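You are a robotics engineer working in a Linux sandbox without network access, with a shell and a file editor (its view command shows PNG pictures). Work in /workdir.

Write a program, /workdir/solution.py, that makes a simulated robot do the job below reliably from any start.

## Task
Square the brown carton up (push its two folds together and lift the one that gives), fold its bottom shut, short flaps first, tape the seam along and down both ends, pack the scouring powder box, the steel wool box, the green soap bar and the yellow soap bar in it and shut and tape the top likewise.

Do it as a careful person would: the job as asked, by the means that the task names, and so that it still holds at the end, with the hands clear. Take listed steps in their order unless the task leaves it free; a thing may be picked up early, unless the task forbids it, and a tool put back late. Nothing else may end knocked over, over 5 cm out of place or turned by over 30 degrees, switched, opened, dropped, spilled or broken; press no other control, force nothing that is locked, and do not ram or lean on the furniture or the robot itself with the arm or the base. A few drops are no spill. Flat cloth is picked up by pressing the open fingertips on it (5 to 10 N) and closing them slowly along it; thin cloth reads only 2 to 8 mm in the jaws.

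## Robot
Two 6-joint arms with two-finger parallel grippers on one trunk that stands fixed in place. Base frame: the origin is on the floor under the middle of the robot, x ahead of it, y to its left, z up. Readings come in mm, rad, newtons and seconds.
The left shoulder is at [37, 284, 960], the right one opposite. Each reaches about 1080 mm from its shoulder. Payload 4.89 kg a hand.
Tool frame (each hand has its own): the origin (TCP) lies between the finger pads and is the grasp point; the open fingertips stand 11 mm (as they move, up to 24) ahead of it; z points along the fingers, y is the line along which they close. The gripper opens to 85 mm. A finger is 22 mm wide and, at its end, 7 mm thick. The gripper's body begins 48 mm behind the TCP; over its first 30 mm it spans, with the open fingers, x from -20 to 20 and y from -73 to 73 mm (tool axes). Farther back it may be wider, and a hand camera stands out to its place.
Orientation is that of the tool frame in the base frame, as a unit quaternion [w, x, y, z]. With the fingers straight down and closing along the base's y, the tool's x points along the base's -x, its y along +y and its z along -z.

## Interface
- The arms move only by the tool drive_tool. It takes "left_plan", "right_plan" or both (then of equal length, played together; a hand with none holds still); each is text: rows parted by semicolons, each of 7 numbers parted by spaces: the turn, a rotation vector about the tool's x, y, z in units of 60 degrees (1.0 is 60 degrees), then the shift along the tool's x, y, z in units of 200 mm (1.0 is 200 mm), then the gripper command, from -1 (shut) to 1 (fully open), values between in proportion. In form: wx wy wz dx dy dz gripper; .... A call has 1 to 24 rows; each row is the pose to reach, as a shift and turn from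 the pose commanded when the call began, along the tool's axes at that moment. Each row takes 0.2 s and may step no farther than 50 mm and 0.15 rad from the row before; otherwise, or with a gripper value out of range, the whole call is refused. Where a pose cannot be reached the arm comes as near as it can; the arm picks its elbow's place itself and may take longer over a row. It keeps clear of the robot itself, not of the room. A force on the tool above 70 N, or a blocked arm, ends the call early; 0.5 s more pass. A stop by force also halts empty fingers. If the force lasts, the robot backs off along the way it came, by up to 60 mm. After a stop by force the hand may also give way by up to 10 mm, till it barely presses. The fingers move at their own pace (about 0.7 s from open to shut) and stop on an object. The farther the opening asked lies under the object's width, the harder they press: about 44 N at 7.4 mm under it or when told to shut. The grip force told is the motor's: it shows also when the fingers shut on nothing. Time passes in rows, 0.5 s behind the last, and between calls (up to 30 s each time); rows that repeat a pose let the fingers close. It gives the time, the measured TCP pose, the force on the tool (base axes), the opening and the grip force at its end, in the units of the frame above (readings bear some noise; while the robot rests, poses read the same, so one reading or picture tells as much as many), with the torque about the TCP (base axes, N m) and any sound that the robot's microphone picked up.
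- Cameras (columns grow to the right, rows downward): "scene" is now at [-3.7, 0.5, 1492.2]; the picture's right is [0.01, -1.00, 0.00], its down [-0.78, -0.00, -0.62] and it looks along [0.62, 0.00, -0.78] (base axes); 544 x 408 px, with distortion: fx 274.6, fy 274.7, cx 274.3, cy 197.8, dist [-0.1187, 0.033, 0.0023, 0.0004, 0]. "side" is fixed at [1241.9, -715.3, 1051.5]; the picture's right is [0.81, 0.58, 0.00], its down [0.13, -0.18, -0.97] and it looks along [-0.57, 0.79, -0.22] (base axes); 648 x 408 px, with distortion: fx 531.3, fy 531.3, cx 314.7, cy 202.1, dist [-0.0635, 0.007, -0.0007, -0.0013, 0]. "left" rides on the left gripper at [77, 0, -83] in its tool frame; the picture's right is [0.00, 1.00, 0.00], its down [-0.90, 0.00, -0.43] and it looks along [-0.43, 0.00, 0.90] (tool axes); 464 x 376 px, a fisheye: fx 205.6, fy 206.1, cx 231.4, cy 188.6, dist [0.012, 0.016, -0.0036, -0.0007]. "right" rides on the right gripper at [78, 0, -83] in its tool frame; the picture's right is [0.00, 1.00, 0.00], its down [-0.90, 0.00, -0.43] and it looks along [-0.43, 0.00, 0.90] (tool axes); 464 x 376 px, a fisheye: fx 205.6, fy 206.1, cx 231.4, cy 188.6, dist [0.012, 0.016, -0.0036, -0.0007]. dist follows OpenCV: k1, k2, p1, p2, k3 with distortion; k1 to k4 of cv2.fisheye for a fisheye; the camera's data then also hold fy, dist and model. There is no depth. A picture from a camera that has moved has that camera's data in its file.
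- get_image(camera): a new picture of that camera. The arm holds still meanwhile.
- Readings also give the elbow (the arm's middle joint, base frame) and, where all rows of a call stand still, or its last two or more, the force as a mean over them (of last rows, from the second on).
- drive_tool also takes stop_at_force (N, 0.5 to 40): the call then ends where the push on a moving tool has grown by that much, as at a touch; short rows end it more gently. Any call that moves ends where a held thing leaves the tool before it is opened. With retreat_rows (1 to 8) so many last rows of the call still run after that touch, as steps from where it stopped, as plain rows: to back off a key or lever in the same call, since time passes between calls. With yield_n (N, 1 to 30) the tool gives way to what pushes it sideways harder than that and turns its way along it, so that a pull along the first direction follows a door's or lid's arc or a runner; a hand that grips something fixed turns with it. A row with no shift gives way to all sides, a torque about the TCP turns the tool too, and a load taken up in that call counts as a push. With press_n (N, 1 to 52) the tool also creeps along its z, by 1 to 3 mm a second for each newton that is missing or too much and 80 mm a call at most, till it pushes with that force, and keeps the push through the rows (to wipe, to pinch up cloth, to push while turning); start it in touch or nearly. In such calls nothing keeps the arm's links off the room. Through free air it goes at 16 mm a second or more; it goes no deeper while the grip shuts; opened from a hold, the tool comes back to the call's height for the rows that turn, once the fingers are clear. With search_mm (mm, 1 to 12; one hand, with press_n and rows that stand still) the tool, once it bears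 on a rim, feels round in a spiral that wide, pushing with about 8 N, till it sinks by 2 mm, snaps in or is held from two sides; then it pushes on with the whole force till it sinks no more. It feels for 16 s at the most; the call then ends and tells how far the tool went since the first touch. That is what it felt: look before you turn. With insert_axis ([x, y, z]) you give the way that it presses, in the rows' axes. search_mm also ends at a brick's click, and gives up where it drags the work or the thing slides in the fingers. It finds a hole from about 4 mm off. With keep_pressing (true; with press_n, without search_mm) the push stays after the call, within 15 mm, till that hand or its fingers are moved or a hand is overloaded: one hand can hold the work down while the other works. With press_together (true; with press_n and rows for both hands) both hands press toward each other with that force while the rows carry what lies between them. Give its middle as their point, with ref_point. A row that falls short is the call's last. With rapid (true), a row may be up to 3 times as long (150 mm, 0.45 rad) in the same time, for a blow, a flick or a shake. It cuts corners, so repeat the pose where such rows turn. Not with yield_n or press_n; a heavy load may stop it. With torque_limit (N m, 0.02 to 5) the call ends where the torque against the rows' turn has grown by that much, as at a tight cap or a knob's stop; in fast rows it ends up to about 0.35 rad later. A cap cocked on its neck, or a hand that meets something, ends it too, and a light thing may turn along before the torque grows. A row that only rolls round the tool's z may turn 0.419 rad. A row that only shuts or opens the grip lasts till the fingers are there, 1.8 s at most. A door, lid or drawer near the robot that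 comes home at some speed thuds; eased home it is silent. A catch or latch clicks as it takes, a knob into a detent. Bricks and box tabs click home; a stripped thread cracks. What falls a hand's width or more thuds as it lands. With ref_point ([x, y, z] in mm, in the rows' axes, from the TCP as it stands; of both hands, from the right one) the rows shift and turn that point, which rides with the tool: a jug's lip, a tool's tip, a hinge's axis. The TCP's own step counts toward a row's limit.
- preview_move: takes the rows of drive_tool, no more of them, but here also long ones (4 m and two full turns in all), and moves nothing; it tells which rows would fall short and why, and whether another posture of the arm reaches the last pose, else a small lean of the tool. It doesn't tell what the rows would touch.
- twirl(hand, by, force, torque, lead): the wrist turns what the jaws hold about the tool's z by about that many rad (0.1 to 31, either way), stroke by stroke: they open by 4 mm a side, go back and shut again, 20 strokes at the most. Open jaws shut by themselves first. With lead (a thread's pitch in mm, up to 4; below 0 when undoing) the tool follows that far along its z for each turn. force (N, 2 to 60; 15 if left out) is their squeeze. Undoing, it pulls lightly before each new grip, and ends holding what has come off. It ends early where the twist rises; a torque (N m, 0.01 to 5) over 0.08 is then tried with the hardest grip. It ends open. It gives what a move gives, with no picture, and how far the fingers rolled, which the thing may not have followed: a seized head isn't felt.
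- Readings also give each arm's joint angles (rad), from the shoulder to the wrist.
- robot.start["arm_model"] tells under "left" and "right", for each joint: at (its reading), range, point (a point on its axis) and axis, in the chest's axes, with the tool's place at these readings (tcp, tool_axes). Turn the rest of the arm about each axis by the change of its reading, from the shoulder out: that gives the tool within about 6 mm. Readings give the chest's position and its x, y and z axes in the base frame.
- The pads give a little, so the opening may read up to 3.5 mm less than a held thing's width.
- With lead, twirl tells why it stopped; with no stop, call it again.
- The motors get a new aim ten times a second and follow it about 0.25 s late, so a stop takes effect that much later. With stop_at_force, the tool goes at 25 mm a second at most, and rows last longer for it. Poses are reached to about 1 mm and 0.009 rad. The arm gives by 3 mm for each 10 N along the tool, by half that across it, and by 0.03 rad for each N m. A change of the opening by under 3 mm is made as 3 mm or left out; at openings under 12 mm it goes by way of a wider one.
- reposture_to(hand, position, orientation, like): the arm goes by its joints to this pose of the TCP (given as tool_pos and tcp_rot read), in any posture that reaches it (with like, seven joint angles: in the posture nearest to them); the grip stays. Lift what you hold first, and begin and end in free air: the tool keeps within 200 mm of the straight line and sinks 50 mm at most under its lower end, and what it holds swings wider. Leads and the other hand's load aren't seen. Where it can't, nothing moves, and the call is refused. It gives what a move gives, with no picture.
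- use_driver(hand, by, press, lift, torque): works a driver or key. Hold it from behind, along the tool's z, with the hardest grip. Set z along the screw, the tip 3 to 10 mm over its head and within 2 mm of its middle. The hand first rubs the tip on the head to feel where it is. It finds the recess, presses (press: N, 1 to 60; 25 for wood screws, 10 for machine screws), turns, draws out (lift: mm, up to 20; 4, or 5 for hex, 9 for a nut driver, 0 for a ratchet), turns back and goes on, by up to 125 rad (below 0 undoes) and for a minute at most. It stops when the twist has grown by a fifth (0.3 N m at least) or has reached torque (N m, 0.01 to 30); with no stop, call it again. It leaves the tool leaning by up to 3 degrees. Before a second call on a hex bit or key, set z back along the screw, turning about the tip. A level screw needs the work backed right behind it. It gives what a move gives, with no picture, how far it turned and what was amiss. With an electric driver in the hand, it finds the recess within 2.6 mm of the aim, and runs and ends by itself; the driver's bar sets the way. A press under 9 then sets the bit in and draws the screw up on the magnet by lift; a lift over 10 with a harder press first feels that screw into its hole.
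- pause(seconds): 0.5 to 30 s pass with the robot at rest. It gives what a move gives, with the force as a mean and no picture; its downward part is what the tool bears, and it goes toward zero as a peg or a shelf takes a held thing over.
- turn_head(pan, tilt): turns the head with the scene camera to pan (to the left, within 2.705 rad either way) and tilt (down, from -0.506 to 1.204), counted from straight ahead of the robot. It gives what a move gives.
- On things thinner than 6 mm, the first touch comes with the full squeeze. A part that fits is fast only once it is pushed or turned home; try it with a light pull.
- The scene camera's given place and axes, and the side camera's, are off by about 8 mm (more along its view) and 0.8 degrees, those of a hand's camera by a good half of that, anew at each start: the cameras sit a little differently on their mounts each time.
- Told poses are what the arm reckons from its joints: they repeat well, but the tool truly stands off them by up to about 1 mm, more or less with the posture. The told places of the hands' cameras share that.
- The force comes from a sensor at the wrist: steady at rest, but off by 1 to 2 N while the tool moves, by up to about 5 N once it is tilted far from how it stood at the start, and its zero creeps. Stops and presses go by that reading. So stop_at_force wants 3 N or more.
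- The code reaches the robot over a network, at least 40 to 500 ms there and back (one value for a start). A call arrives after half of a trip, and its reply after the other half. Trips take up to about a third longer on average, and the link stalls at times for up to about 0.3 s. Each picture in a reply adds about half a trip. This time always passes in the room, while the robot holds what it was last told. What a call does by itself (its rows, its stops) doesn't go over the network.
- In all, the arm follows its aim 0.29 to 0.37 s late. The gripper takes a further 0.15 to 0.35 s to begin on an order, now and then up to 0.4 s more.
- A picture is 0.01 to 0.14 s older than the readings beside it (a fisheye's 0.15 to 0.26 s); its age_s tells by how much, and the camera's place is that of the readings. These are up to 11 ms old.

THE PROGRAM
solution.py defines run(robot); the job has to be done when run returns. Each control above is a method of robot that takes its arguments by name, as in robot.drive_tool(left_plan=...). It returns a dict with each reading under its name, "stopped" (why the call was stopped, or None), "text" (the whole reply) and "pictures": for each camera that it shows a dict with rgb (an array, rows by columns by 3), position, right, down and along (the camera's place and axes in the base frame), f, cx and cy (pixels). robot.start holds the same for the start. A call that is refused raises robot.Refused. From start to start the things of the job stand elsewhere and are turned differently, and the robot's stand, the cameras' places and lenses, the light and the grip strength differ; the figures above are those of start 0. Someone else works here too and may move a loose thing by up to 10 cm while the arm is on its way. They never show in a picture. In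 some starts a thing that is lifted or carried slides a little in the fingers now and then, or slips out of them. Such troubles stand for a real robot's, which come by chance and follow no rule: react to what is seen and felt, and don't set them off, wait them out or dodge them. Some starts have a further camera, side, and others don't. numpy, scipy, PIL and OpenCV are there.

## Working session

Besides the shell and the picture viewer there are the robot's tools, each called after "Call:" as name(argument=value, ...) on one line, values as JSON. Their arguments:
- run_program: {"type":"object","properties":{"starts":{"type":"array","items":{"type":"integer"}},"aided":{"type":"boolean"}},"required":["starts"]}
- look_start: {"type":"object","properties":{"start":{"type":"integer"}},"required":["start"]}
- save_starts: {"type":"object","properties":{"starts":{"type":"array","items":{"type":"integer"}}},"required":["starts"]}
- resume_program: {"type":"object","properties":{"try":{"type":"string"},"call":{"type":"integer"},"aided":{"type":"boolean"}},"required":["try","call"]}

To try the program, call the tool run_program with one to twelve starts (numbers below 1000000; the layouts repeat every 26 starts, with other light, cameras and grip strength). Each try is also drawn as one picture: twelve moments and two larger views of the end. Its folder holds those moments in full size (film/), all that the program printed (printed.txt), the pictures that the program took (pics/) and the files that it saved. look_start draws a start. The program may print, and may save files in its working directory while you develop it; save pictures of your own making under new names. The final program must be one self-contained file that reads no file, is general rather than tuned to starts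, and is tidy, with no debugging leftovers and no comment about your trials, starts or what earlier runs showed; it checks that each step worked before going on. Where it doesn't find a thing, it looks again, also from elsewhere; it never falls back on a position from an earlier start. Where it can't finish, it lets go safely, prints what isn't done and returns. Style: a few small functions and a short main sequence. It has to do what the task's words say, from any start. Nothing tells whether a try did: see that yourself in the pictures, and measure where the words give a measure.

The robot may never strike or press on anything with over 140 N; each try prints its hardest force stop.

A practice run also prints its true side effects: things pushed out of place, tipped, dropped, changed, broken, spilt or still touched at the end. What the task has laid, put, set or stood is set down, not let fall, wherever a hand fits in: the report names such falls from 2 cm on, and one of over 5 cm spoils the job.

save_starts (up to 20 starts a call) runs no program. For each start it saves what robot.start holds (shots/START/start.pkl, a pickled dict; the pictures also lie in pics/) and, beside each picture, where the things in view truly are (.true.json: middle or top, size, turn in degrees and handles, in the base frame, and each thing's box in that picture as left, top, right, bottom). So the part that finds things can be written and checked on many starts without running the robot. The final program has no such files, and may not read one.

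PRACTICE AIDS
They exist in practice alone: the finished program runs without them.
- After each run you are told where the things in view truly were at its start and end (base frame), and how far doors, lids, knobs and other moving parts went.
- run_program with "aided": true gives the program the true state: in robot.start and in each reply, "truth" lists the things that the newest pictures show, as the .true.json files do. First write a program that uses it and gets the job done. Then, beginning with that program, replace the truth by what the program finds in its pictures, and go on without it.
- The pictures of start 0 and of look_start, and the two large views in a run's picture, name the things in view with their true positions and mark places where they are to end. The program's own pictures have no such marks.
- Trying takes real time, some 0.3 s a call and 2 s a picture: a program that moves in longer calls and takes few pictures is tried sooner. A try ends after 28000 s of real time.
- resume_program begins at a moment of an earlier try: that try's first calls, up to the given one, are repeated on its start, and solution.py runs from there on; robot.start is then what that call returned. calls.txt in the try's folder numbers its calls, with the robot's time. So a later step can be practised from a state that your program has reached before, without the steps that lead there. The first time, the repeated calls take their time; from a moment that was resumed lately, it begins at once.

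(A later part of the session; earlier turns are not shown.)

Call:
run_program(starts=[142,143,144,145,146,147,148,149,150,151,152,162])

```text
start 142: the program ran to its end; ended at 1341 s after 491 calls; force stops 0; side effects: none; picture: runs/092_start142/film.png
truly, at the start (base frame, mm): brown carton middle [681.0, 145.0, 750.0], turned -10.0 degrees; scouring powder box middle [351.0, 204.0, 771.0], turned 4.0 degrees; brown carton inside top [674.0, 101.0, 827.0], turned -10.0 degrees; steel wool box middle [451.0, 213.0, 770.0], turned 8.0 degrees; green soap bar middle [363.0, 80.0, 767.0], turned 7.0 degrees; yellow soap bar middle [463.0, 90.0, 767.0], turned 2.0 degrees; brown carton left bottom flap middle [633.0, 67.0, 757.0], turned to 0.0 degrees (shut 90.0, open 0.0); brown carton front bottom flap middle [667.0, 57.0, 750.0], turned to 0.0 degrees (shut 90.0, open 0.0); checked towel middle [436.0, 523.0, 774.0], its own corners [[342.0, 554.0, 749.0], [446.0, 514.0, 749.0], [541.0, 492.0, 749.0], [400.0, 605.0, 749.0]], 23% lying open; brown carton left wall middle [647.0, 150.0, 757.0], turned to 2.0 degrees (shut 90.0, open 0.0); carton leaflet middle [793.0, 474.0, 881.0], turned 5.0 degrees; blue tray middle [407.0, 147.0, 755.0], turned 5.0 degrees; brown carton back bottom flap middle [814.0, 32.0, 759.0], turned to 0.0 degrees (shut 90.0, open 0.0); brown carton left top flap middle [661.0, 234.0, 757.0], turned to 0.0 degrees (shut 90.0, open 0.0); brown carton front top flap middle [696.0, 232.0, 750.0], turned to 0.0 degrees (shut 90.0, open 0.0); brown carton right bottom flap middle [850.0, 30.0, 753.0], turned to -0.0 degrees (shut 90.0, open 0.0)
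truly, at the end (base frame, mm): brown carton middle [636.0, 32.0, 801.0], turned 154.0 degrees; scouring powder box middle [711.0, 80.0, 774.0], turned -116.0 degrees; brown carton inside top [669.0, 101.0, 756.0], turned 154.0 degrees; steel wool box middle [620.0, 128.0, 773.0], turned 63.0 degrees; green soap bar middle [709.0, 84.0, 808.0], turned 64.0 degrees; yellow soap bar middle [621.0, 127.0, 806.0], turned -116.0 degrees; brown carton right top flap middle [603.0, 134.0, 848.0], turned to 90.0 degrees (shut 90.0, open 0.0); brown carton right wall middle [568.0, 151.0, 801.0], turned to 89.4 degrees (shut 90.0, open 0.0); checked towel middle [436.0, 523.0, 774.0], its own corners [[342.0, 554.0, 749.0], [446.0, 514.0, 749.0], [541.0, 492.0, 749.0], [400.0, 605.0, 749.0]], 23% lying open; blue tray middle [407.0, 147.0, 755.0], turned 5.0 degrees; brown carton back top flap middle [685.0, 137.0, 851.0], turned to 90.3 degrees (shut 90.0, open 0.0); brown carton front top flap middle [653.0, 67.0, 851.0], turned to 90.2 degrees (shut 90.0, open 0.0); brown carton back wall middle [702.0, 171.0, 801.0], turned to 90.6 degrees (shut 90.0, open 0.0); brown carton right bottom flap middle [603.0, 134.0, 754.0], turned to 89.7 degrees (shut 90.0, open 0.0)
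truly, parts that move: brown carton left bottom flap turns from 90 (shut) to 0 (open) degrees: 0 at the start, 0 to 96.1 on the way, 89.7 at the end; brown carton front bottom flap turns from 90 (shut) to 0 (open) degrees: 0 at the start, 0 to 90.3 on the way, 90 at the end; brown carton left wall turns from 90 (shut) to 0 (open) degrees: 2 at the start, 2 to 135 on the way, 89.4 at the end; brown carton back bottom flap turns from 90 (shut) to 0 (open) degrees: 0 at the start, -0.1 to 90.5 on the way, 90 at the end; brown carton left top flap turns from 90 (shut) to 0 (open) degrees: 0 at the start, 0 to 92.1 on the way, 90 at the end; brown carton front top flap turns from 90 (shut) to 0 (open) degrees: 0 at the start, -0.2 to 90.3 on the way, 90.2 at the end; brown carton right bottom flap turns from 90 (shut) to 0 (open) degrees: -0 at the start, -0.8 to 93.3 on the way, 89.7 at the end; brown carton back wall turns from 90 (shut) to 0 (open) degrees: 178 at the start, 45 to 178 on the way, 90.6 at the end
The carton is packed and taped shut.

start 143: the program ran to its end; ended at 1298 s after 511 calls; force stops 0; side effects: none; picture: runs/092_start143/film.png
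truly, at the start (base frame, mm): brown carton middle [686.0, 32.0, 750.0], turned 19.0 degrees; scouring powder box middle [351.0, 106.0, 772.0], turned 8.0 degrees; brown carton inside top [700.0, -10.0, 827.0], turned 19.0 degrees; steel wool box middle [450.0, 122.0, 771.0], turned 12.0 degrees; green soap bar middle [371.0, -16.0, 768.0], turned 11.0 degrees; yellow soap bar middle [469.0, -1.0, 768.0], turned 6.0 degrees; brown carton left bottom flap middle [680.0, -60.0, 757.0], turned to 0.0 degrees (shut 90.0, open 0.0); carton leaflet middle [812.0, 377.0, 881.0], turned 3.0 degrees; brown carton front bottom flap middle [714.0, -52.0, 750.0], turned to 0.0 degrees (shut 90.0, open 0.0); checked towel middle [453.0, 446.0, 774.0], its own corners [[360.0, 481.0, 749.0], [462.0, 436.0, 749.0], [557.0, 409.0, 749.0], [421.0, 529.0, 749.0]], 23% lying open; brown carton left top flap middle [625.0, 101.0, 757.0], turned to 0.0 degrees (shut 90.0, open 0.0); brown carton front top flap middle [657.0, 116.0, 750.0], turned to 0.0 degrees (shut 90.0, open 0.0); brown carton left wall middle [653.0, 21.0, 757.0], turned to 2.0 degrees (shut 90.0, open 0.0); brown carton back top flap middle [800.0, 164.0, 759.0], turned to 0.0 degrees (shut 90.0, open 0.0); brown carton right top flap middle [834.0, 171.0, 753.0], turned to -0.0 degrees (shut 90.0, open 0.0); blue tray middle [410.0, 53.0, 755.0], turned 9.0 degrees
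truly, at the end (base frame, mm): brown carton middle [721.0, 94.0, 801.0], turned -26.0 degrees; scouring powder box middle [727.0, 3.0, 775.0], turned -116.0 degrees; brown carton inside top [687.0, 25.0, 756.0], turned -26.0 degrees; steel wool box middle [637.0, 47.0, 774.0], turned -116.0 degrees; green soap bar middle [729.0, 1.0, 809.0], turned 62.0 degrees; yellow soap bar middle [639.0, 48.0, 807.0], turned 63.0 degrees; checked towel middle [453.0, 446.0, 774.0], its own corners [[360.0, 481.0, 749.0], [462.0, 436.0, 749.0], [557.0, 409.0, 749.0], [421.0, 529.0, 749.0]], 23% lying open; brown carton left top flap middle [622.0, 58.0, 848.0], turned to 89.9 degrees (shut 90.0, open 0.0); brown carton left wall middle [588.0, 74.0, 801.0], turned to 89.0 degrees (shut 90.0, open 0.0); blue tray middle [410.0, 53.0, 755.0], turned 9.0 degrees; brown carton front top flap middle [704.0, 60.0, 851.0], turned to 90.3 degrees (shut 90.0, open 0.0)
truly, parts that move: brown carton left bottom flap turns from 90 (shut) to 0 (open) degrees: 0 at the start, 0 to 97.2 on the way, 89.7 at the end; brown carton front bottom flap turns from 90 (shut) to 0 (open) degrees: 0 at the start, 0 to 90.3 on the way, 90 at the end; brown carton left top flap turns from 90 (shut) to 0 (open) degrees: 0 at the start, 0 to 97.5 on the way, 89.9 at the end; brown carton front top flap turns from 90 (shut) to 0 (open) degrees: 0 at the start, 0 to 90.4 on the way, 90.3 at the end; brown carton left wall turns from 90 (shut) to 0 (open) degrees: 2 at the start, 2 to 135 on the way, 89 at the end; brown carton back top flap turns from 90 (shut) to 0 (open) degrees: 0 at the start, -0.8 to 90.3 on the way, 90.2 at the end; brown carton right top flap turns from 90 (shut) to 0 (open) degrees: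 -0 at the start, -0 to 92.6 on the way, 89.9 at the end; brown carton back wall turns from 90 (shut) to 0 (open) degrees: 178 at the start, 45 to 178 on the way, 91 at the end
Trying again, since a hand met something where it should move freely.
The carton is packed and taped shut.

start 144: the program ran to its end; ended at 1387 s after 489 calls; force stops 0; side effects: none; picture: runs/092_start144/film.png
truly, at the start (base frame, mm): brown carton middle [665.0, -32.0, 750.0], turned 28.0 degrees; scouring powder box middle [341.0, 32.0, 771.0], turned 2.0 degrees; brown carton inside top [687.0, -71.0, 826.0], turned 28.0 degrees; steel wool box middle [441.0, 36.0, 770.0], turned 6.0 degrees; green soap bar middle [347.0, -92.0, 767.0], turned 5.0 degrees; yellow soap bar middle [447.0, -87.0, 767.0], turned 0.0 degrees; brown carton left top flap middle [594.0, 26.0, 756.0], turned to 0.0 degrees (shut 90.0, open 0.0); brown carton front top flap middle [623.0, 46.0, 750.0], turned to 0.0 degrees (shut 90.0, open 0.0); checked towel middle [466.0, 365.0, 773.0], its own corners [[378.0, 411.0, 749.0], [475.0, 355.0, 749.0], [566.0, 318.0, 749.0], [444.0, 452.0, 749.0]], 23% lying open; brown carton back top flap middle [755.0, 117.0, 759.0], turned to 0.0 degrees (shut 90.0, open 0.0); brown carton left wall middle [635.0, -49.0, 756.0], turned to 2.0 degrees (shut 90.0, open 0.0); blue tray middle [394.0, -28.0, 754.0], turned 3.0 degrees; carton leaflet middle [843.0, 297.0, 881.0], turned -9.0 degrees; brown carton back wall middle [797.0, 39.0, 759.0], turned to 178.0 degrees (shut 90.0, open 0.0); brown carton left bottom flap middle [675.0, -124.0, 756.0], turned to 0.0 degrees (shut 90.0, open 0.0); brown carton front bottom flap middle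 [708.0, -110.0, 750.0], turned to 0.0 degrees (shut 90.0, open 0.0)
truly, at the end (base frame, mm): brown carton middle [687.0, -191.0, 800.0], turned 157.0 degrees; scouring powder box middle [756.0, -136.0, 774.0], turned -113.0 degrees; brown carton inside top [717.0, -121.0, 756.0], turned 157.0 degrees; steel wool box middle [667.0, -99.0, 773.0], turned -114.0 degrees; green soap bar middle [763.0, -141.0, 808.0], turned 66.0 degrees; yellow soap bar middle [672.0, -101.0, 807.0], turned -113.0 degrees; checked towel middle [466.0, 365.0, 773.0], its own corners [[378.0, 411.0, 749.0], [475.0, 355.0, 749.0], [566.0, 318.0, 749.0], [444.0, 452.0, 749.0]], 23% lying open; brown carton front top flap middle [702.0, -156.0, 851.0], turned to 90.2 degrees (shut 90.0, open 0.0); brown carton right top flap middle [649.0, -91.0, 847.0], turned to 89.9 degrees (shut 90.0, open 0.0)
truly, parts that move: brown carton left top flap turns from 90 (shut) to 0 (open) degrees: 0 at the start, 0 to 92.5 on the way, 89.9 at the end; brown carton front top flap turns from 90 (shut) to 0 (open) degrees: 0 at the start, 0 to 90.3 on the way, 90.2 at the end; brown carton back top flap turns from 90 (shut) to 0 (open) degrees: 0 at the start, -1 to 90.4 on the way, 90.3 at the end; brown carton left wall turns from 90 (shut) to 0 (open) degrees: 2 at the start, 2 to 135 on the way, 89.5 at the end; brown carton back wall turns from 90 (shut) to 0 (open) degrees: 178 at the start, 45 to 178 on the way, 90.5 at the end; brown carton left bottom flap turns from 90 (shut) to 0 (open) degrees: 0 at the start, 0 to 98.9 on the way, 89.7 at the end; brown carton front bottom flap turns from 90 (shut) to 0 (open) degrees: 0 at the start, 0 to 90.3 on the way, 90 at the end; brown carton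 back bottom flap turns from 90 (shut) to 0 (open) degrees: 0 at the start, -0.6 to 90.5 on the way, 90 at the end
The carton is packed and taped shut.

start 145: the program ran to its end; ended at 1219 s after 467 calls; force stops 0; side effects: none; picture: runs/092_start145/film.png
truly, at the start (base frame, mm): brown carton middle [702.0, 122.0, 736.0], turned -15.0 degrees; scouring powder box middle [377.0, 217.0, 758.0], turned -2.0 degrees; brown carton inside top [691.0, 78.0, 813.0], turned -15.0 degrees; steel wool box middle [477.0, 215.0, 757.0], turned 2.0 degrees; green soap bar middle [375.0, 93.0, 754.0], turned 1.0 degrees; yellow soap bar middle [475.0, 91.0, 754.0], turned -4.0 degrees; brown carton left bottom flap middle [646.0, 49.0, 743.0], turned to 0.0 degrees (shut 90.0, open 0.0); brown carton front bottom flap middle [679.0, 36.0, 736.0], turned to 0.0 degrees (shut 90.0, open 0.0); brown carton back bottom flap middle [824.0, -3.0, 745.0], turned to 0.0 degrees (shut 90.0, open 0.0); brown carton left wall middle [668.0, 131.0, 743.0], turned to 2.0 degrees (shut 90.0, open 0.0); checked towel middle [440.0, 513.0, 760.0], its own corners [[345.0, 542.0, 735.0], [450.0, 503.0, 735.0], [546.0, 483.0, 735.0], [403.0, 594.0, 735.0]], 23% lying open; brown carton right bottom flap middle [859.0, -9.0, 739.0], turned to -0.0 degrees (shut 90.0, open 0.0); brown carton back wall middle [847.0, 82.0, 745.0], turned to 178.0 degrees (shut 90.0, open 0.0); blue tray middle [426.0, 154.0, 741.0], turned -1.0 degrees; brown carton left top flap middle [690.0, 213.0, 743.0], turned to 0.0 degrees (shut 90.0, open 0.0); brown carton right wall middle [881.0, 73.0, 739.0], turned to 2.0 degrees (shut 90.0, open 0.0)
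truly, at the end (base frame, mm): brown carton middle [657.0, 11.0, 787.0], turned 155.0 degrees; scouring powder box middle [731.0, 59.0, 761.0], turned -115.0 degrees; brown carton inside top [689.0, 81.0, 742.0], turned 155.0 degrees; steel wool box middle [638.0, 103.0, 760.0], turned 65.0 degrees; green soap bar middle [733.0, 59.0, 795.0], turned 65.0 degrees; yellow soap bar middle [643.0, 101.0, 793.0], turned -115.0 degrees; checked towel middle [440.0, 513.0, 760.0], its own corners [[345.0, 542.0, 735.0], [450.0, 503.0, 735.0], [546.0, 483.0, 735.0], [403.0, 594.0, 735.0]], 23% lying open; brown carton right top flap middle [622.0, 111.0, 834.0], turned to 90.0 degrees (shut 90.0, open 0.0); brown carton right wall middle [588.0, 127.0, 787.0], turned to 90.1 degrees (shut 90.0, open 0.0); blue tray middle [426.0, 154.0, 741.0], turned -1.0 degrees; brown carton back top flap middle [706.0, 116.0, 837.0], turned to 90.3 degrees (shut 90.0, open 0.0); brown carton front top flap middle [673.0, 46.0, 838.0], turned to 90.2 degrees (shut 90.0, open 0.0)
truly, parts that move: brown carton left bottom flap turns from 90 (shut) to 0 (open) degrees: 0 at the start, 0 to 96.6 on the way, 89.7 at the end; brown carton front bottom flap turns from 90 (shut) to 0 (open) degrees: 0 at the start, 0 to 90.3 on the way, 90 at the end; brown carton back bottom flap turns from 90 (shut) to 0 (open) degrees: 0 at the start, 0 to 90.3 on the way, 90 at the end; brown carton left wall turns from 90 (shut) to 0 (open) degrees: 2 at the start, 2 to 135 on the way, 90.1 at the end; brown carton right bottom flap turns from 90 (shut) to 0 (open) degrees: -0 at the start, -0.2 to 93.3 on the way, 89.7 at the end; brown carton back wall turns from 90 (shut) to 0 (open) degrees: 178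 at the start, 45 to 178 on the way, 89.9 at the end; brown carton left top flap turns from 90 (shut) to 0 (open) degrees: 0 at the start, 0 to 93.5 on the way, 90 at the end; brown carton right wall turns from 90 (shut) to 0 (open) degrees: 2 at the start, 2 to 135 on the way, 90.1 at the end
The carton is packed and taped shut.

start 146: the program ran to its end; ended at 1257 s after 454 calls; force stops 0; side effects: none; picture: runs/092_start146/film.png
truly, at the start (base frame, mm): brown carton middle [688.0, -138.0, 741.0], turned -36.0 degrees; scouring powder box middle [535.0, 158.0, 762.0], turned -34.0 degrees; brown carton inside top [662.0, -174.0, 818.0], turned -36.0 degrees; steel wool box middle [619.0, 104.0, 761.0], turned -30.0 degrees; green soap bar middle [468.0, 53.0, 758.0], turned -31.0 degrees; yellow soap bar middle [552.0, -1.0, 758.0], turned -36.0 degrees; brown carton back bottom flap middle [757.0, -298.0, 750.0], turned to 0.0 degrees (shut 90.0, open 0.0); brown carton front bottom flap middle [636.0, -209.0, 741.0], turned to 0.0 degrees (shut 90.0, open 0.0); brown carton right bottom flap middle [787.0, -315.0, 744.0], turned to -0.0 degrees (shut 90.0, open 0.0); checked towel middle [816.0, 331.0, 765.0], its own corners [[770.0, 419.0, 740.0], [817.0, 317.0, 740.0], [870.0, 235.0, 740.0], [848.0, 414.0, 740.0]], 23% lying open; blue tray middle [543.0, 79.0, 746.0], turned -33.0 degrees; brown carton left bottom flap middle [610.0, -186.0, 748.0], turned to 0.0 degrees (shut 90.0, open 0.0); brown carton back wall middle [809.0, -226.0, 750.0], turned to 178.0 degrees (shut 90.0, open 0.0); brown carton left wall middle [660.0, -117.0, 748.0], turned to 2.0 degrees (shut 90.0, open 0.0); brown carton left top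 flap middle [710.0, -48.0, 748.0], turned to 0.0 degrees (shut 90.0, open 0.0); brown carton front top flap middle [741.0, -66.0, 741.0], turned to 0.0 degrees (shut 90.0, open 0.0)
truly, at the end (base frame, mm): brown carton middle [693.0, -236.0, 792.0], turned 154.0 degrees; scouring powder box middle [763.0, -185.0, 766.0], turned -117.0 degrees; brown carton inside top [727.0, -167.0, 747.0], turned 154.0 degrees; steel wool box middle [675.0, -142.0, 764.0], turned 62.0 degrees; green soap bar middle [766.0, -190.0, 800.0], turned -118.0 degrees; yellow soap bar middle [681.0, -145.0, 797.0], turned 63.0 degrees; brown carton front top flap middle [710.0, -202.0, 842.0], turned to 90.2 degrees (shut 90.0, open 0.0); brown carton right top flap middle [660.0, -134.0, 839.0], turned to 90.0 degrees (shut 90.0, open 0.0); blue tray middle [543.0, 79.0, 746.0], turned -33.0 degrees
truly, parts that move: brown carton back bottom flap turns from 90 (shut) to 0 (open) degrees: 0 at the start, -0.1 to 90.5 on the way, 90 at the end; brown carton front bottom flap turns from 90 (shut) to 0 (open) degrees: 0 at the start, 0 to 90.3 on the way, 90 at the end; brown carton right bottom flap turns from 90 (shut) to 0 (open) degrees: -0 at the start, -0 to 93.1 on the way, 89.7 at the end; brown carton left bottom flap turns from 90 (shut) to 0 (open) degrees: 0 at the start, 0 to 97.8 on the way, 89.7 at the end; brown carton back wall turns from 90 (shut) to 0 (open) degrees: 178 at the start, 45 to 178 on the way, 90.5 at the end; brown carton left wall turns from 90 (shut) to 0 (open) degrees: 2 at the start, 2 to 135 on the way, 89.5 at the end; brown carton left top flap turns from 90 (shut) to 0 (open) degrees: 0 at the start, 0 to 93.1 on the way, 90 at the end;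 brown carton front top flap turns from 90 (shut) to 0 (open) degrees: 0 at the start, 0 to 90.3 on the way, 90.2 at the end
The carton is packed and taped shut.

start 147: the program ran to its end; ended at 1167 s after 465 calls; force stops 0; side effects: none; picture: runs/092_start147/film.png
truly, at the start (base frame, mm): brown carton middle [682.0, 72.0, 746.0], turned -6.0 degrees; scouring powder box middle [380.0, 129.0, 768.0], turned -5.0 degrees; brown carton inside top [677.0, 27.0, 823.0], turned -6.0 degrees; steel wool box middle [480.0, 123.0, 767.0], turned -1.0 degrees; green soap bar middle [372.0, 5.0, 764.0], turned -2.0 degrees; yellow soap bar middle [472.0, -1.0, 764.0], turned -7.0 degrees; checked towel middle [455.0, 443.0, 770.0], its own corners [[361.0, 477.0, 745.0], [464.0, 433.0, 745.0], [559.0, 408.0, 745.0], [422.0, 526.0, 745.0]], 23% lying open; brown carton left top flap middle [655.0, 160.0, 753.0], turned to 0.0 degrees (shut 90.0, open 0.0); brown carton front top flap middle [690.0, 160.0, 746.0], turned to 0.0 degrees (shut 90.0, open 0.0); carton leaflet middle [825.0, 399.0, 877.0], turned -2.0 degrees; brown carton left wall middle [647.0, 75.0, 753.0], turned to 2.0 degrees (shut 90.0, open 0.0); brown carton left bottom flap middle [638.0, -9.0, 753.0], turned to 0.0 degrees (shut 90.0, open 0.0); blue tray middle [426.0, 64.0, 751.0], turned -4.0 degrees; brown carton front bottom flap middle [673.0, -17.0, 746.0], turned to 0.0 degrees (shut 90.0, open 0.0); brown carton back top flap middle [839.0, 146.0, 755.0], turned to 0.0 degrees (shut 90.0, open 0.0); brown carton right top flap middle [874.0, 138.0, 749.0], turned to -0.0 degrees (shut 90.0, open 0.0)
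truly, at the end (base frame, mm): brown carton middle [674.0, -46.0, 797.0], turned 155.0 degrees; scouring powder box middle [746.0, 6.0, 771.0], turned -116.0 degrees; brown carton inside top [707.0, 24.0, 752.0], turned 155.0 degrees; steel wool box middle [660.0, 46.0, 770.0], turned -116.0 degrees; green soap bar middle [753.0, 3.0, 805.0], turned 64.0 degrees; yellow soap bar middle [662.0, 47.0, 803.0], turned 64.0 degrees; checked towel middle [455.0, 443.0, 770.0], its own corners [[361.0, 477.0, 745.0], [464.0, 433.0, 745.0], [559.0, 408.0, 745.0], [422.0, 526.0, 745.0]], 23% lying open; brown carton right top flap middle [640.0, 55.0, 844.0], turned to 89.9 degrees (shut 90.0, open 0.0); brown carton right wall middle [605.0, 72.0, 797.0], turned to 89.7 degrees (shut 90.0, open 0.0); blue tray middle [426.0, 64.0, 751.0], turned -4.0 degrees
truly, parts that move: brown carton left top flap turns from 90 (shut) to 0 (open) degrees: 0 at the start, 0 to 91.7 on the way, 89.9 at the end; brown carton front top flap turns from 90 (shut) to 0 (open) degrees: 0 at the start, -0.1 to 90.3 on the way, 90.1 at the end; brown carton left wall turns from 90 (shut) to 0 (open) degrees: 2 at the start, 2 to 135 on the way, 89.7 at the end; brown carton left bottom flap turns from 90 (shut) to 0 (open) degrees: 0 at the start, 0 to 98.7 on the way, 89.7 at the end; brown carton front bottom flap turns from 90 (shut) to 0 (open) degrees: 0 at the start, 0 to 90.3 on the way, 90 at the end; brown carton back top flap turns from 90 (shut) to 0 (open) degrees: 0 at the start, -0.4 to 90.4 on the way, 90.2 at the end; brown carton right top flap turns from 90 (shut) to 0 (open) degrees: -0 at the start, -0 to 98.3 on the way, 89.9 at the end; brown carton back bottom flap turns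 from 90 (shut) to 0 (open) degrees: 0 at the start, 0 to 90.4 on the way, 90 at the end
The carton is packed and taped shut.

start 148: the program ran to its end; ended at 1135 s after 464 calls; force stops 0; side effects: none; picture: runs/092_start148/film.png
truly, at the start (base frame, mm): brown carton middle [850.0, -166.0, 738.0], turned -116.0 degrees; scouring powder box middle [931.0, 170.0, 759.0], turned -86.0 degrees; brown carton inside top [810.0, -146.0, 815.0], turned -116.0 degrees; steel wool box middle [940.0, 71.0, 758.0], turned -82.0 degrees; green soap bar middle [808.0, 160.0, 755.0], turned -83.0 degrees; yellow soap bar middle [816.0, 60.0, 755.0], turned -88.0 degrees; brown carton back bottom flap middle [704.0, -261.0, 747.0], turned to 0.0 degrees (shut 90.0, open 0.0); brown carton right bottom flap middle [692.0, -294.0, 741.0], turned to -0.0 degrees (shut 90.0, open 0.0); brown carton back wall middle [783.0, -300.0, 747.0], turned to 178.0 degrees (shut 90.0, open 0.0); brown carton front bottom flap middle [770.0, -127.0, 738.0], turned to 0.0 degrees (shut 90.0, open 0.0); brown carton left bottom flap middle [789.0, -97.0, 745.0], turned to 0.0 degrees (shut 90.0, open 0.0); brown carton back top flap middle [863.0, -340.0, 747.0], turned to 0.0 degrees (shut 90.0, open 0.0); brown carton left wall middle [866.0, -135.0, 745.0], turned to 2.0 degrees (shut 90.0, open 0.0); brown carton front top flap middle [930.0, -205.0, 738.0], turned to 0.0 degrees (shut 90.0, open 0.0); brown carton left top flap middle [942.0, -172.0, 745.0], turned to 0.0 degrees (shut 90.0, open 0.0)
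truly, at the end (base frame, mm): brown carton middle [792.0, -70.0, 789.0], turned -25.0 degrees; scouring powder box middle [802.0, -161.0, 762.0], turned -115.0 degrees; brown carton inside top [759.0, -140.0, 744.0], turned -25.0 degrees; steel wool box middle [711.0, -119.0, 761.0], turned 65.0 degrees; green soap bar middle [808.0, -163.0, 796.0], turned -115.0 degrees; yellow soap bar middle [715.0, -121.0, 794.0], turned 66.0 degrees; brown carton back top flap middle [745.0, -176.0, 839.0], turned to 90.2 degrees (shut 90.0, open 0.0); brown carton back wall middle [729.0, -211.0, 789.0], turned to 91.0 degrees (shut 90.0, open 0.0)
truly, parts that move: brown carton back bottom flap turns from 90 (shut) to 0 (open) degrees: 0 at the start, 0 to 90.3 on the way, 90 at the end; brown carton right bottom flap turns from 90 (shut) to 0 (open) degrees: -0 at the start, -0 to 97.9 on the way, 89.7 at the end; brown carton back wall turns from 90 (shut) to 0 (open) degrees: 178 at the start, 45 to 178 on the way, 91 at the end; brown carton front bottom flap turns from 90 (shut) to 0 (open) degrees: 0 at the start, -0.1 to 90.4 on the way, 90 at the end; brown carton left bottom flap turns from 90 (shut) to 0 (open) degrees: 0 at the start, 0 to 92.2 on the way, 89.7 at the end; brown carton back top flap turns from 90 (shut) to 0 (open) degrees: 0 at the start, 0 to 90.3 on the way, 90.2 at the end; brown carton left wall turns from 90 (shut) to 0 (open) degrees: 2 at the start, 2 to 135 on the way, 89 at the end; brown carton front top flap turns from 90 (shut) to 0 (open) degrees: 0 at the start, -1.2 to 90.4 on the way, 90.3 at the end
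The carton is packed and taped shut.

start 149: the program ran to its end; ended at 1184 s after 437 calls; force stops 0; side effects: none; picture: runs/092_start149/film.png
truly, at the start (base frame, mm): brown carton middle [803.0, -157.0, 748.0], turned -67.0 degrees; scouring powder box middle [902.0, 192.0, 769.0], turned -91.0 degrees; brown carton inside top [762.0, -174.0, 825.0], turned -67.0 degrees; steel wool box middle [902.0, 92.0, 768.0], turned -87.0 degrees; green soap bar middle [778.0, 191.0, 765.0], turned -88.0 degrees; yellow soap bar middle [778.0, 91.0, 765.0], turned -93.0 degrees; brown carton back bottom flap middle [779.0, -329.0, 757.0], turned to 0.0 degrees (shut 90.0, open 0.0); brown carton right bottom flap middle [796.0, -360.0, 751.0], turned to -0.0 degrees (shut 90.0, open 0.0); brown carton front bottom flap middle [721.0, -191.0, 748.0], turned to 0.0 degrees (shut 90.0, open 0.0); brown carton back wall middle [861.0, -295.0, 757.0], turned to 178.0 degrees (shut 90.0, open 0.0); blue tray middle [840.0, 141.0, 753.0], turned -90.0 degrees; brown carton left bottom flap middle [711.0, -157.0, 755.0], turned to 0.0 degrees (shut 90.0, open 0.0); red tape gun middle [910.0, -487.0, 775.0], turned 0.0 degrees; brown carton left wall middle [790.0, -124.0, 755.0], turned to 2.0 degrees (shut 90.0, open 0.0); brown carton back top flap middle [943.0, -261.0, 757.0], turned to 0.0 degrees (shut 90.0, open 0.0); brown carton front top flap middle [885.0, -123.0, 748.0], turned to 0.0 degrees (shut 90.0, open 0.0)
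truly, at the end (base frame, mm): brown carton middle [729.0, -194.0, 799.0], turned 155.0 degrees; scouring powder box middle [802.0, -145.0, 772.0], turned -115.0 degrees; brown carton inside top [762.0, -125.0, 754.0], turned 155.0 degrees; steel wool box middle [710.0, -102.0, 771.0], turned 64.0 degrees; green soap bar middle [805.0, -147.0, 806.0], turned -116.0 degrees; yellow soap bar middle [712.0, -101.0, 804.0], turned 64.0 degrees; brown carton front top flap middle [745.0, -160.0, 849.0], turned to 90.1 degrees (shut 90.0, open 0.0)
truly, parts that move: brown carton back bottom flap turns from 90 (shut) to 0 (open) degrees: 0 at the start, 0 to 90.4 on the way, 90 at the end; brown carton right bottom flap turns from 90 (shut) to 0 (open) degrees: -0 at the start, -0 to 92.3 on the way, 89.7 at the end; brown carton front bottom flap turns from 90 (shut) to 0 (open) degrees: 0 at the start, 0 to 90.3 on the way, 90 at the end; brown carton back wall turns from 90 (shut) to 0 (open) degrees: 178 at the start, 45 to 178 on the way, 90.4 at the end; brown carton left bottom flap turns from 90 (shut) to 0 (open) degrees: 0 at the start, 0 to 96.9 on the way, 89.7 at the end; brown carton left wall turns from 90 (shut) to 0 (open) degrees: 2 at the start, 2 to 135 on the way, 89.6 at the end; brown carton back top flap turns from 90 (shut) to 0 (open) degrees: 0 at the start, -1 to 90.4 on the way, 90.3 at the end; brown carton front top flap turns from 90 (shut) to 0 (open) degrees: 0 at the start, -0.2 to 90.3 on the way, 90.1 at the end
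The carton is packed and taped shut.

start 150: the program ran to its end; ended at 1097 s after 454 calls; force stops 0; side effects: none; picture: runs/092_start150/film.png
truly, at the start (base frame, mm): brown carton middle [826.0, -190.0, 745.0], turned -65.0 degrees; scouring powder box middle [940.0, 149.0, 767.0], turned -94.0 degrees; brown carton inside top [785.0, -209.0, 822.0], turned -65.0 degrees; steel wool box middle [935.0, 49.0, 766.0], turned -90.0 degrees; green soap bar middle [816.0, 155.0, 763.0], turned -91.0 degrees; yellow soap bar middle [811.0, 55.0, 763.0], turned -96.0 degrees; brown carton back bottom flap middle [809.0, -363.0, 755.0], turned to 0.0 degrees (shut 90.0, open 0.0); brown carton front bottom flap middle [745.0, -228.0, 745.0], turned to 0.0 degrees (shut 90.0, open 0.0); brown carton left bottom flap middle [734.0, -194.0, 752.0], turned to 0.0 degrees (shut 90.0, open 0.0); blue tray middle [876.0, 102.0, 750.0], turned -93.0 degrees; brown carton back wall middle [890.0, -325.0, 755.0], turned to 178.0 degrees (shut 90.0, open 0.0); brown carton left wall middle [811.0, -158.0, 752.0], turned to 2.0 degrees (shut 90.0, open 0.0)
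truly, at the end (base frame, mm): brown carton middle [752.0, -196.0, 796.0], turned 160.0 degrees; scouring powder box middle [822.0, -142.0, 770.0], turned -111.0 degrees; brown carton inside top [778.0, -124.0, 751.0], turned 160.0 degrees; steel wool box middle [723.0, -103.0, 769.0], turned 69.0 degrees; green soap bar middle [826.0, -147.0, 804.0], turned -110.0 degrees; yellow soap bar middle [726.0, -104.0, 802.0], turned 69.0 degrees
truly, parts that move: brown carton back bottom flap turns from 90 (shut) to 0 (open) degrees: 0 at the start, -0.3 to 90.4 on the way, 90 at the end; brown carton front bottom flap turns from 90 (shut) to 0 (open) degrees: 0 at the start, 0 to 90.3 on the way, 90 at the end; brown carton left bottom flap turns from 90 (shut) to 0 (open) degrees: 0 at the start, 0 to 97.4 on the way, 89.7 at the end; brown carton back wall turns from 90 (shut) to 0 (open) degrees: 178 at the start, 45 to 178 on the way, 91.3 at the end; brown carton left wall turns from 90 (shut) to 0 (open) degrees: 2 at the start, 2 to 135 on the way, 88.7 at the end; brown carton back top flap turns from 90 (shut) to 0 (open) degrees: 0 at the start, -1.5 to 90.4 on the way, 90.2 at the end; brown carton front top flap turns from 90 (shut) to 0 (open) degrees: 0 at the start, 0 to 90.3 on the way, 90.1 at the end; brown carton left top flap turns from 90 (shut) to 0 (open) degrees: 0 at the start, 0 to 92.5 on the way, 89.9 at the end
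The carton is packed and taped shut.

start 151: the program ran to its end; ended at 1356 s after 497 calls; force stops 0; side effects: none; picture: runs/092_start151/film.png
truly, at the start (base frame, mm): brown carton middle [708.0, -122.0, 740.0], turned 12.0 degrees; scouring powder box middle [395.0, 44.0, 762.0], turned -12.0 degrees; brown carton inside top [718.0, -166.0, 817.0], turned 12.0 degrees; steel wool box middle [493.0, 24.0, 761.0], turned -8.0 degrees; green soap bar middle [370.0, -78.0, 758.0], turned -9.0 degrees; yellow soap bar middle [468.0, -98.0, 758.0], turned -14.0 degrees; brown carton left top flap middle [656.0, -47.0, 747.0], turned to 0.0 degrees (shut 90.0, open 0.0); blue tray middle [432.0, -27.0, 745.0], turned -11.0 degrees; brown carton front top flap middle [689.0, -35.0, 740.0], turned to 0.0 degrees (shut 90.0, open 0.0); checked towel middle [521.0, 357.0, 764.0], its own corners [[433.0, 403.0, 740.0], [529.0, 346.0, 739.0], [620.0, 309.0, 740.0], [499.0, 444.0, 740.0]], 23% lying open; brown carton left wall middle [674.0, -130.0, 747.0], turned to 2.0 degrees (shut 90.0, open 0.0); brown carton left bottom flap middle [692.0, -213.0, 747.0], turned to 0.0 degrees (shut 90.0, open 0.0); brown carton front bottom flap middle [728.0, -209.0, 740.0], turned to 0.0 degrees (shut 90.0, open 0.0); brown carton back top flap middle [835.0, -3.0, 750.0], turned to 0.0 degrees (shut 90.0, open 0.0); carton leaflet middle [875.0, 276.0, 871.0], turned -5.0 degrees
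truly, at the end (base frame, mm): brown carton middle [691.0, -197.0, 791.0], turned 152.0 degrees; scouring powder box middle [767.0, -155.0, 765.0], turned -118.0 degrees; brown carton inside top [727.0, -129.0, 746.0], turned 152.0 degrees; steel wool box middle [677.0, -103.0, 764.0], turned -118.0 degrees; green soap bar middle [768.0, -153.0, 799.0], turned 61.0 degrees; yellow soap bar middle [680.0, -105.0, 797.0], turned -119.0 degrees; checked towel middle [521.0, 357.0, 764.0], its own corners [[433.0, 403.0, 740.0], [529.0, 346.0, 739.0], [620.0, 309.0, 740.0], [499.0, 444.0, 740.0]], 23% lying open; brown carton front top flap middle [709.0, -163.0, 842.0], turned to 90.2 degrees (shut 90.0, open 0.0)
truly, parts that move: brown carton left top flap turns from 90 (shut) to 0 (open) degrees: 0 at the start, 0 to 92.2 on the way, 89.9 at the end; brown carton front top flap turns from 90 (shut) to 0 (open) degrees: 0 at the start, 0 to 90.3 on the way, 90.2 at the end; brown carton left wall turns from 90 (shut) to 0 (open) degrees: 2 at the start, 2 to 135 on the way, 88.8 at the end; brown carton left bottom flap turns from 90 (shut) to 0 (open) degrees: 0 at the start, 0 to 98.9 on the way, 89.7 at the end; brown carton front bottom flap turns from 90 (shut) to 0 (open) degrees: 0 at the start, 0 to 90.3 on the way, 90 at the end; brown carton back top flap turns from 90 (shut) to 0 (open) degrees: 0 at the start, -1.2 to 90.4 on the way, 90.3 at the end; brown carton back wall turns from 90 (shut) to 0 (open) degrees: 178 at the start, 45 to 178 on the way, 91.2 at the end; brown carton right wall turns from 90 (shut) to 0 (open) degrees: 2 at the start, 2 to 135 on the way, 88.8 at the end
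The carton is packed and taped shut.

start 152: the program ran to its end; ended at 1205 s after 478 calls; force stops 0; side effects: none; picture: runs/092_start152/film.png
truly, at the start (base frame, mm): brown carton middle [747.0, -137.0, 742.0], turned -28.0 degrees; scouring powder box middle [583.0, 168.0, 763.0], turned -49.0 degrees; brown carton inside top [726.0, -176.0, 819.0], turned -28.0 degrees; steel wool box middle [651.0, 94.0, 762.0], turned -45.0 degrees; green soap bar middle [491.0, 85.0, 759.0], turned -46.0 degrees; yellow soap bar middle [559.0, 11.0, 759.0], turned -51.0 degrees; brown carton left bottom flap middle [676.0, -195.0, 748.0], turned to 0.0 degrees (shut 90.0, open 0.0); brown carton front bottom flap middle [705.0, -215.0, 742.0], turned to 0.0 degrees (shut 90.0, open 0.0); blue tray middle [571.0, 89.0, 747.0], turned -48.0 degrees; brown carton left wall middle [716.0, -120.0, 748.0], turned to 2.0 degrees (shut 90.0, open 0.0); brown carton back bottom flap middle [837.0, -286.0, 751.0], turned to 0.0 degrees (shut 90.0, open 0.0); brown carton right bottom flap middle [870.0, -299.0, 744.0], turned to -0.0 degrees (shut 90.0, open 0.0); brown carton back wall middle [879.0, -207.0, 751.0], turned to 178.0 degrees (shut 90.0, open 0.0); brown carton left top flap middle [756.0, -45.0, 748.0], turned to 0.0 degrees (shut 90.0, open 0.0); checked towel middle [855.0, 305.0, 765.0], its own corners [[819.0, 397.0, 741.0], [854.0, 291.0, 741.0], [898.0, 203.0, 741.0], [896.0, 384.0, 741.0]], 23% lying open; brown carton front top flap middle [789.0, -58.0, 742.0], turned to 0.0 degrees (shut 90.0, open 0.0)
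truly, at the end (base frame, mm): brown carton middle [685.0, -218.0, 792.0], turned 155.0 degrees; scouring powder box middle [759.0, -169.0, 766.0], turned -115.0 degrees; brown carton inside top [718.0, -149.0, 748.0], turned 155.0 degrees; steel wool box middle [670.0, -124.0, 765.0], turned 64.0 degrees; green soap bar middle [766.0, -171.0, 800.0], turned -116.0 degrees; yellow soap bar middle [674.0, -127.0, 798.0], turned 64.0 degrees; brown carton front top flap middle [702.0, -184.0, 843.0], turned to 90.2 degrees (shut 90.0, open 0.0); brown carton right top flap middle [652.0, -117.0, 839.0], turned to 89.9 degrees (shut 90.0, open 0.0); blue tray middle [571.0, 89.0, 747.0], turned -48.0 degrees
truly, parts that move: brown carton left bottom flap turns from 90 (shut) to 0 (open) degrees: 0 at the start, 0 to 98 on the way, 89.7 at the end; brown carton front bottom flap turns from 90 (shut) to 0 (open) degrees: 0 at the start, 0 to 90.3 on the way, 90 at the end; brown carton left wall turns from 90 (shut) to 0 (open) degrees: 2 at the start, 2 to 135 on the way, 90 at the end; brown carton back bottom flap turns from 90 (shut) to 0 (open) degrees: 0 at the start, -0.5 to 90.4 on the way, 90 at the end; brown carton right bottom flap turns from 90 (shut) to 0 (open) degrees: -0 at the start, -0.1 to 92.5 on the way, 89.7 at the end; brown carton back wall turns from 90 (shut) to 0 (open) degrees: 178 at the start, 45 to 178 on the way, 90 at the end; brown carton left top flap turns from 90 (shut) to 0 (open) degrees: 0 at the start, 0 to 92.7 on the way, 89.9 at the end; brown carton front top flap turns from 90 (shut) to 0 (open) degrees: 0 at the start, 0 to 90.3 on the way, 90.2 at the end
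The carton is packed and taped shut.

start 162: the program ran to its end; ended at 1401 s after 509 calls; force stops 0; side effects: none; picture: runs/092_start162/film.png
truly, at the start (base frame, mm): brown carton middle [711.0, -17.0, 737.0], turned -1.0 degrees; scouring powder box middle [423.0, 109.0, 759.0], turned -4.0 degrees; brown carton inside top [710.0, -62.0, 814.0], turned -1.0 degrees; steel wool box middle [523.0, 104.0, 758.0], turned 0.0 degrees; green soap bar middle [417.0, -15.0, 755.0], turned -1.0 degrees; yellow soap bar middle [517.0, -20.0, 755.0], turned -6.0 degrees; brown carton left bottom flap middle [674.0, -101.0, 744.0], turned to 0.0 degrees (shut 90.0, open 0.0); brown carton front bottom flap middle [709.0, -106.0, 737.0], turned to 0.0 degrees (shut 90.0, open 0.0); carton leaflet middle [904.0, 352.0, 868.0], turned -7.0 degrees; brown carton left wall middle [676.0, -16.0, 744.0], turned to 2.0 degrees (shut 90.0, open 0.0); brown carton left top flap middle [678.0, 69.0, 744.0], turned to 0.0 degrees (shut 90.0, open 0.0); checked towel middle [542.0, 427.0, 761.0], its own corners [[455.0, 474.0, 737.0], [550.0, 416.0, 736.0], [641.0, 377.0, 737.0], [522.0, 514.0, 737.0]], 23% lying open; blue tray middle [470.0, 44.0, 742.0], turned -3.0 degrees; brown carton front top flap middle [713.0, 72.0, 737.0], turned to 0.0 degrees (shut 90.0, open 0.0); brown carton back top flap middle [863.0, 68.0, 747.0], turned to 0.0 degrees (shut 90.0, open 0.0); brown carton right top flap middle [898.0, 64.0, 740.0], turned to -0.0 degrees (shut 90.0, open 0.0)
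truly, at the end (base frame, mm): brown carton middle [696.0, -102.0, 788.0], turned 155.0 degrees; scouring powder box middle [768.0, -54.0, 762.0], turned -115.0 degrees; brown carton inside top [728.0, -33.0, 743.0], turned 155.0 degrees; steel wool box middle [675.0, -9.0, 761.0], turned -115.0 degrees; green soap bar middle [769.0, -54.0, 796.0], turned 65.0 degrees; yellow soap bar middle [678.0, -9.0, 794.0], turned -115.0 degrees; checked towel middle [542.0, 427.0, 761.0], its own corners [[455.0, 474.0, 737.0], [550.0, 416.0, 736.0], [641.0, 377.0, 737.0], [522.0, 514.0, 737.0]], 23% lying open
truly, parts that move: brown carton left bottom flap turns from 90 (shut) to 0 (open) degrees: 0 at the start, 0 to 97.8 on the way, 89.7 at the end; brown carton front bottom flap turns from 90 (shut) to 0 (open) degrees: 0 at the start, 0 to 90.3 on the way, 90 at the end; brown carton left wall turns from 90 (shut) to 0 (open) degrees: 2 at the start, 2 to 135 on the way, 89.3 at the end; brown carton left top flap turns from 90 (shut) to 0 (open) degrees: 0 at the start, 0 to 92.1 on the way, 89.9 at the end; brown carton front top flap turns from 90 (shut) to 0 (open) degrees: 0 at the start, 0 to 90.3 on the way, 90.2 at the end; brown carton back top flap turns from 90 (shut) to 0 (open) degrees: 0 at the start, -0.5 to 90.4 on the way, 90.3 at the end; brown carton right top flap turns from 90 (shut) to 0 (open) degrees: -0 at the start, -0 to 97.9 on the way, 89.9 at the end; brown carton back wall turns from 90 (shut) to 0 (open) degrees: 178 at the start, 45 to 178 on the way, 90.7 at the end
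The carton is packed and taped shut.
```

```bash
cd /workdir; cat dev/tapes.sh; cat dev/show.py | head -40; ls runs/092_start142 runs/092_start142/film; ls runs/092_start142/pics | grep png | tr '\n' ' ' | cut -c1-1500; head -c 600 runs/092_start142/calls.txt
```

```text
for r in /workdir/runs/$1*; do echo ${r##*start} $(grep "^   roll\|check_tape\|gun_in_hand\|RETRY" $r/log.txt | sed 's/   roll depth //; s/rip/r/g; s/snap/S/g; s/   check_tape\(.*\)/>\1 ||/; s/   gun_in_hand//; s/\[ */[/'); done
import sys; sys.path.insert(0,'/workdir/dev')
from util import *
# usage: show.py run cols scale sel...   sel: cam:idx (idx python index or slice)
run=sys.argv[1]
if run=='last': run=sorted(glob.glob('/workdir/runs/*'))[-1]
else: run=sorted(glob.glob(f'/workdir/runs/{run}*'))[-1]
ims=[]
for s in sys.argv[4:]:
    cam,idx=s.split(':',1); crop=None
    if '@' in idx: idx,crop=idx.split('@'); crop=list(map(int,crop.split(',')))
    fs=sorted(glob.glob(f'{run}/film/*.png')) if cam=='film' else sorted(glob.glob(f'{run}/pics/*_{cam}.png'),key=lambda f:int(f.split('/')[-1].split('_')[0]))
    r=eval(f'fs[{idx}]'); r=r if isinstance(r,list) else [r]
    for f in r:
        im=np.array(Image.open(f).convert('RGB'))
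        if crop: im=im[crop[1]:crop[3],crop[0]:crop[2]].copy()
        im=cv2.resize(im,None,fx=float(sys.argv[3]),fy=float(sys.argv[3]),interpolation=cv2.INTER_AREA if float(sys.argv[3])<1 else cv2.INTER_CUBIC)
        cv2.putText(im,f.split('/')[-1][:-4],(3,12),0,0.4,(0,255,255),1); ims.append(im)
sheet(ims,int(sys.argv[2]),'/workdir/tmp/a.png')
runs/092_start142:
calls.txt
film
film.png
pics
printed.txt
solution.py

runs/092_start142/film:
00_0s.png
01_46s.png
02_87s.png
03_131s.png
04_197s.png
05_301s.png
06_474s.png
07_664s.png
08_868s.png
09_1015s.png
10_1187s.png
11_1341s.png
000_left.png 000_right.png 000_scene.png 000_side.png 005_left.png 006_right.png 007_scene.png 008_left.png 009_right.png 018_left.png 020_left.png 030_left.png 039_left.png 050_right.png 052_left.png 062_left.png 064_right.png 078_left.png 081_right.png 101_left.png 103_right.png 106_left.png 108_right.png 118_left.png 121_right.png 130_left.png 133_right.png 135_left.png 143_left.png 145_left.png 147_right.png 175_left.png 177_right.png 179_right.png 181_right.png 191_right.png 207_right.png 220_right.png 230_right.png 245_right.png 263_left.png 272_right.png 274_left.png 276_right.png 285_left.png 287_right.png 296_left.png 298_right.png 307_left.png 309_right.png 311_left.png 313_right.png 316_left.png 319_right.png 327_left.png 328_right.png 335_right.png 337_left.png 339_right.png 341_left.png 344_right.png 353_left.png 354_right.png 360_right.png 362_left.png 364_right.png 366_left.png 369_right.png 378_left.png 379_right.png 385_right.png 387_left.png 389_right.png 392_left.png 394_left.png 402_left.png 404_right.png 405_left.png 408_right.png 414_left.png 416_left.png 418_left.png 420_right.png 445_left.png 448_right.png 450_right.png 452_right.png 461_right.png 476_right.png 488_right.png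 496_right.png 510_right.png 526_left.png 534_right.png 536_right.png 545_left.png 
1 1.5 s drive_tool
2 4.2 s drive_tool
3 5.7 s turn_head
4 6.1 s get_image
5 7.4 s get_image
6 8.5 s get_image
7 9.1 s get_image
8 9.7 s get_image
9 21.8 s drive_tool
10 24.4 s drive_tool
11 25.9 s drive_tool
12 29.4 s drive_tool
13 40.3 s drive_tool
14 40.6 s get_image
15 45.2 s drive_tool
16 45.5 s get_image
17 52.4 s drive_tool
18 54.4 s drive_tool
19 55.6 s drive_tool
20 59.3 s drive_tool
21 60.5 s drive_tool
22 63.0 s drive_tool
23 63.4 s get_image
24 66.3 s drive_tool
25 68.3 s drive_tool
26 69.7 s drive_tool
27 71.8 s drive_tool
28 73.0 s drive_tool
29 75.5 s drive_tool
30 76.0 s get_ima
```

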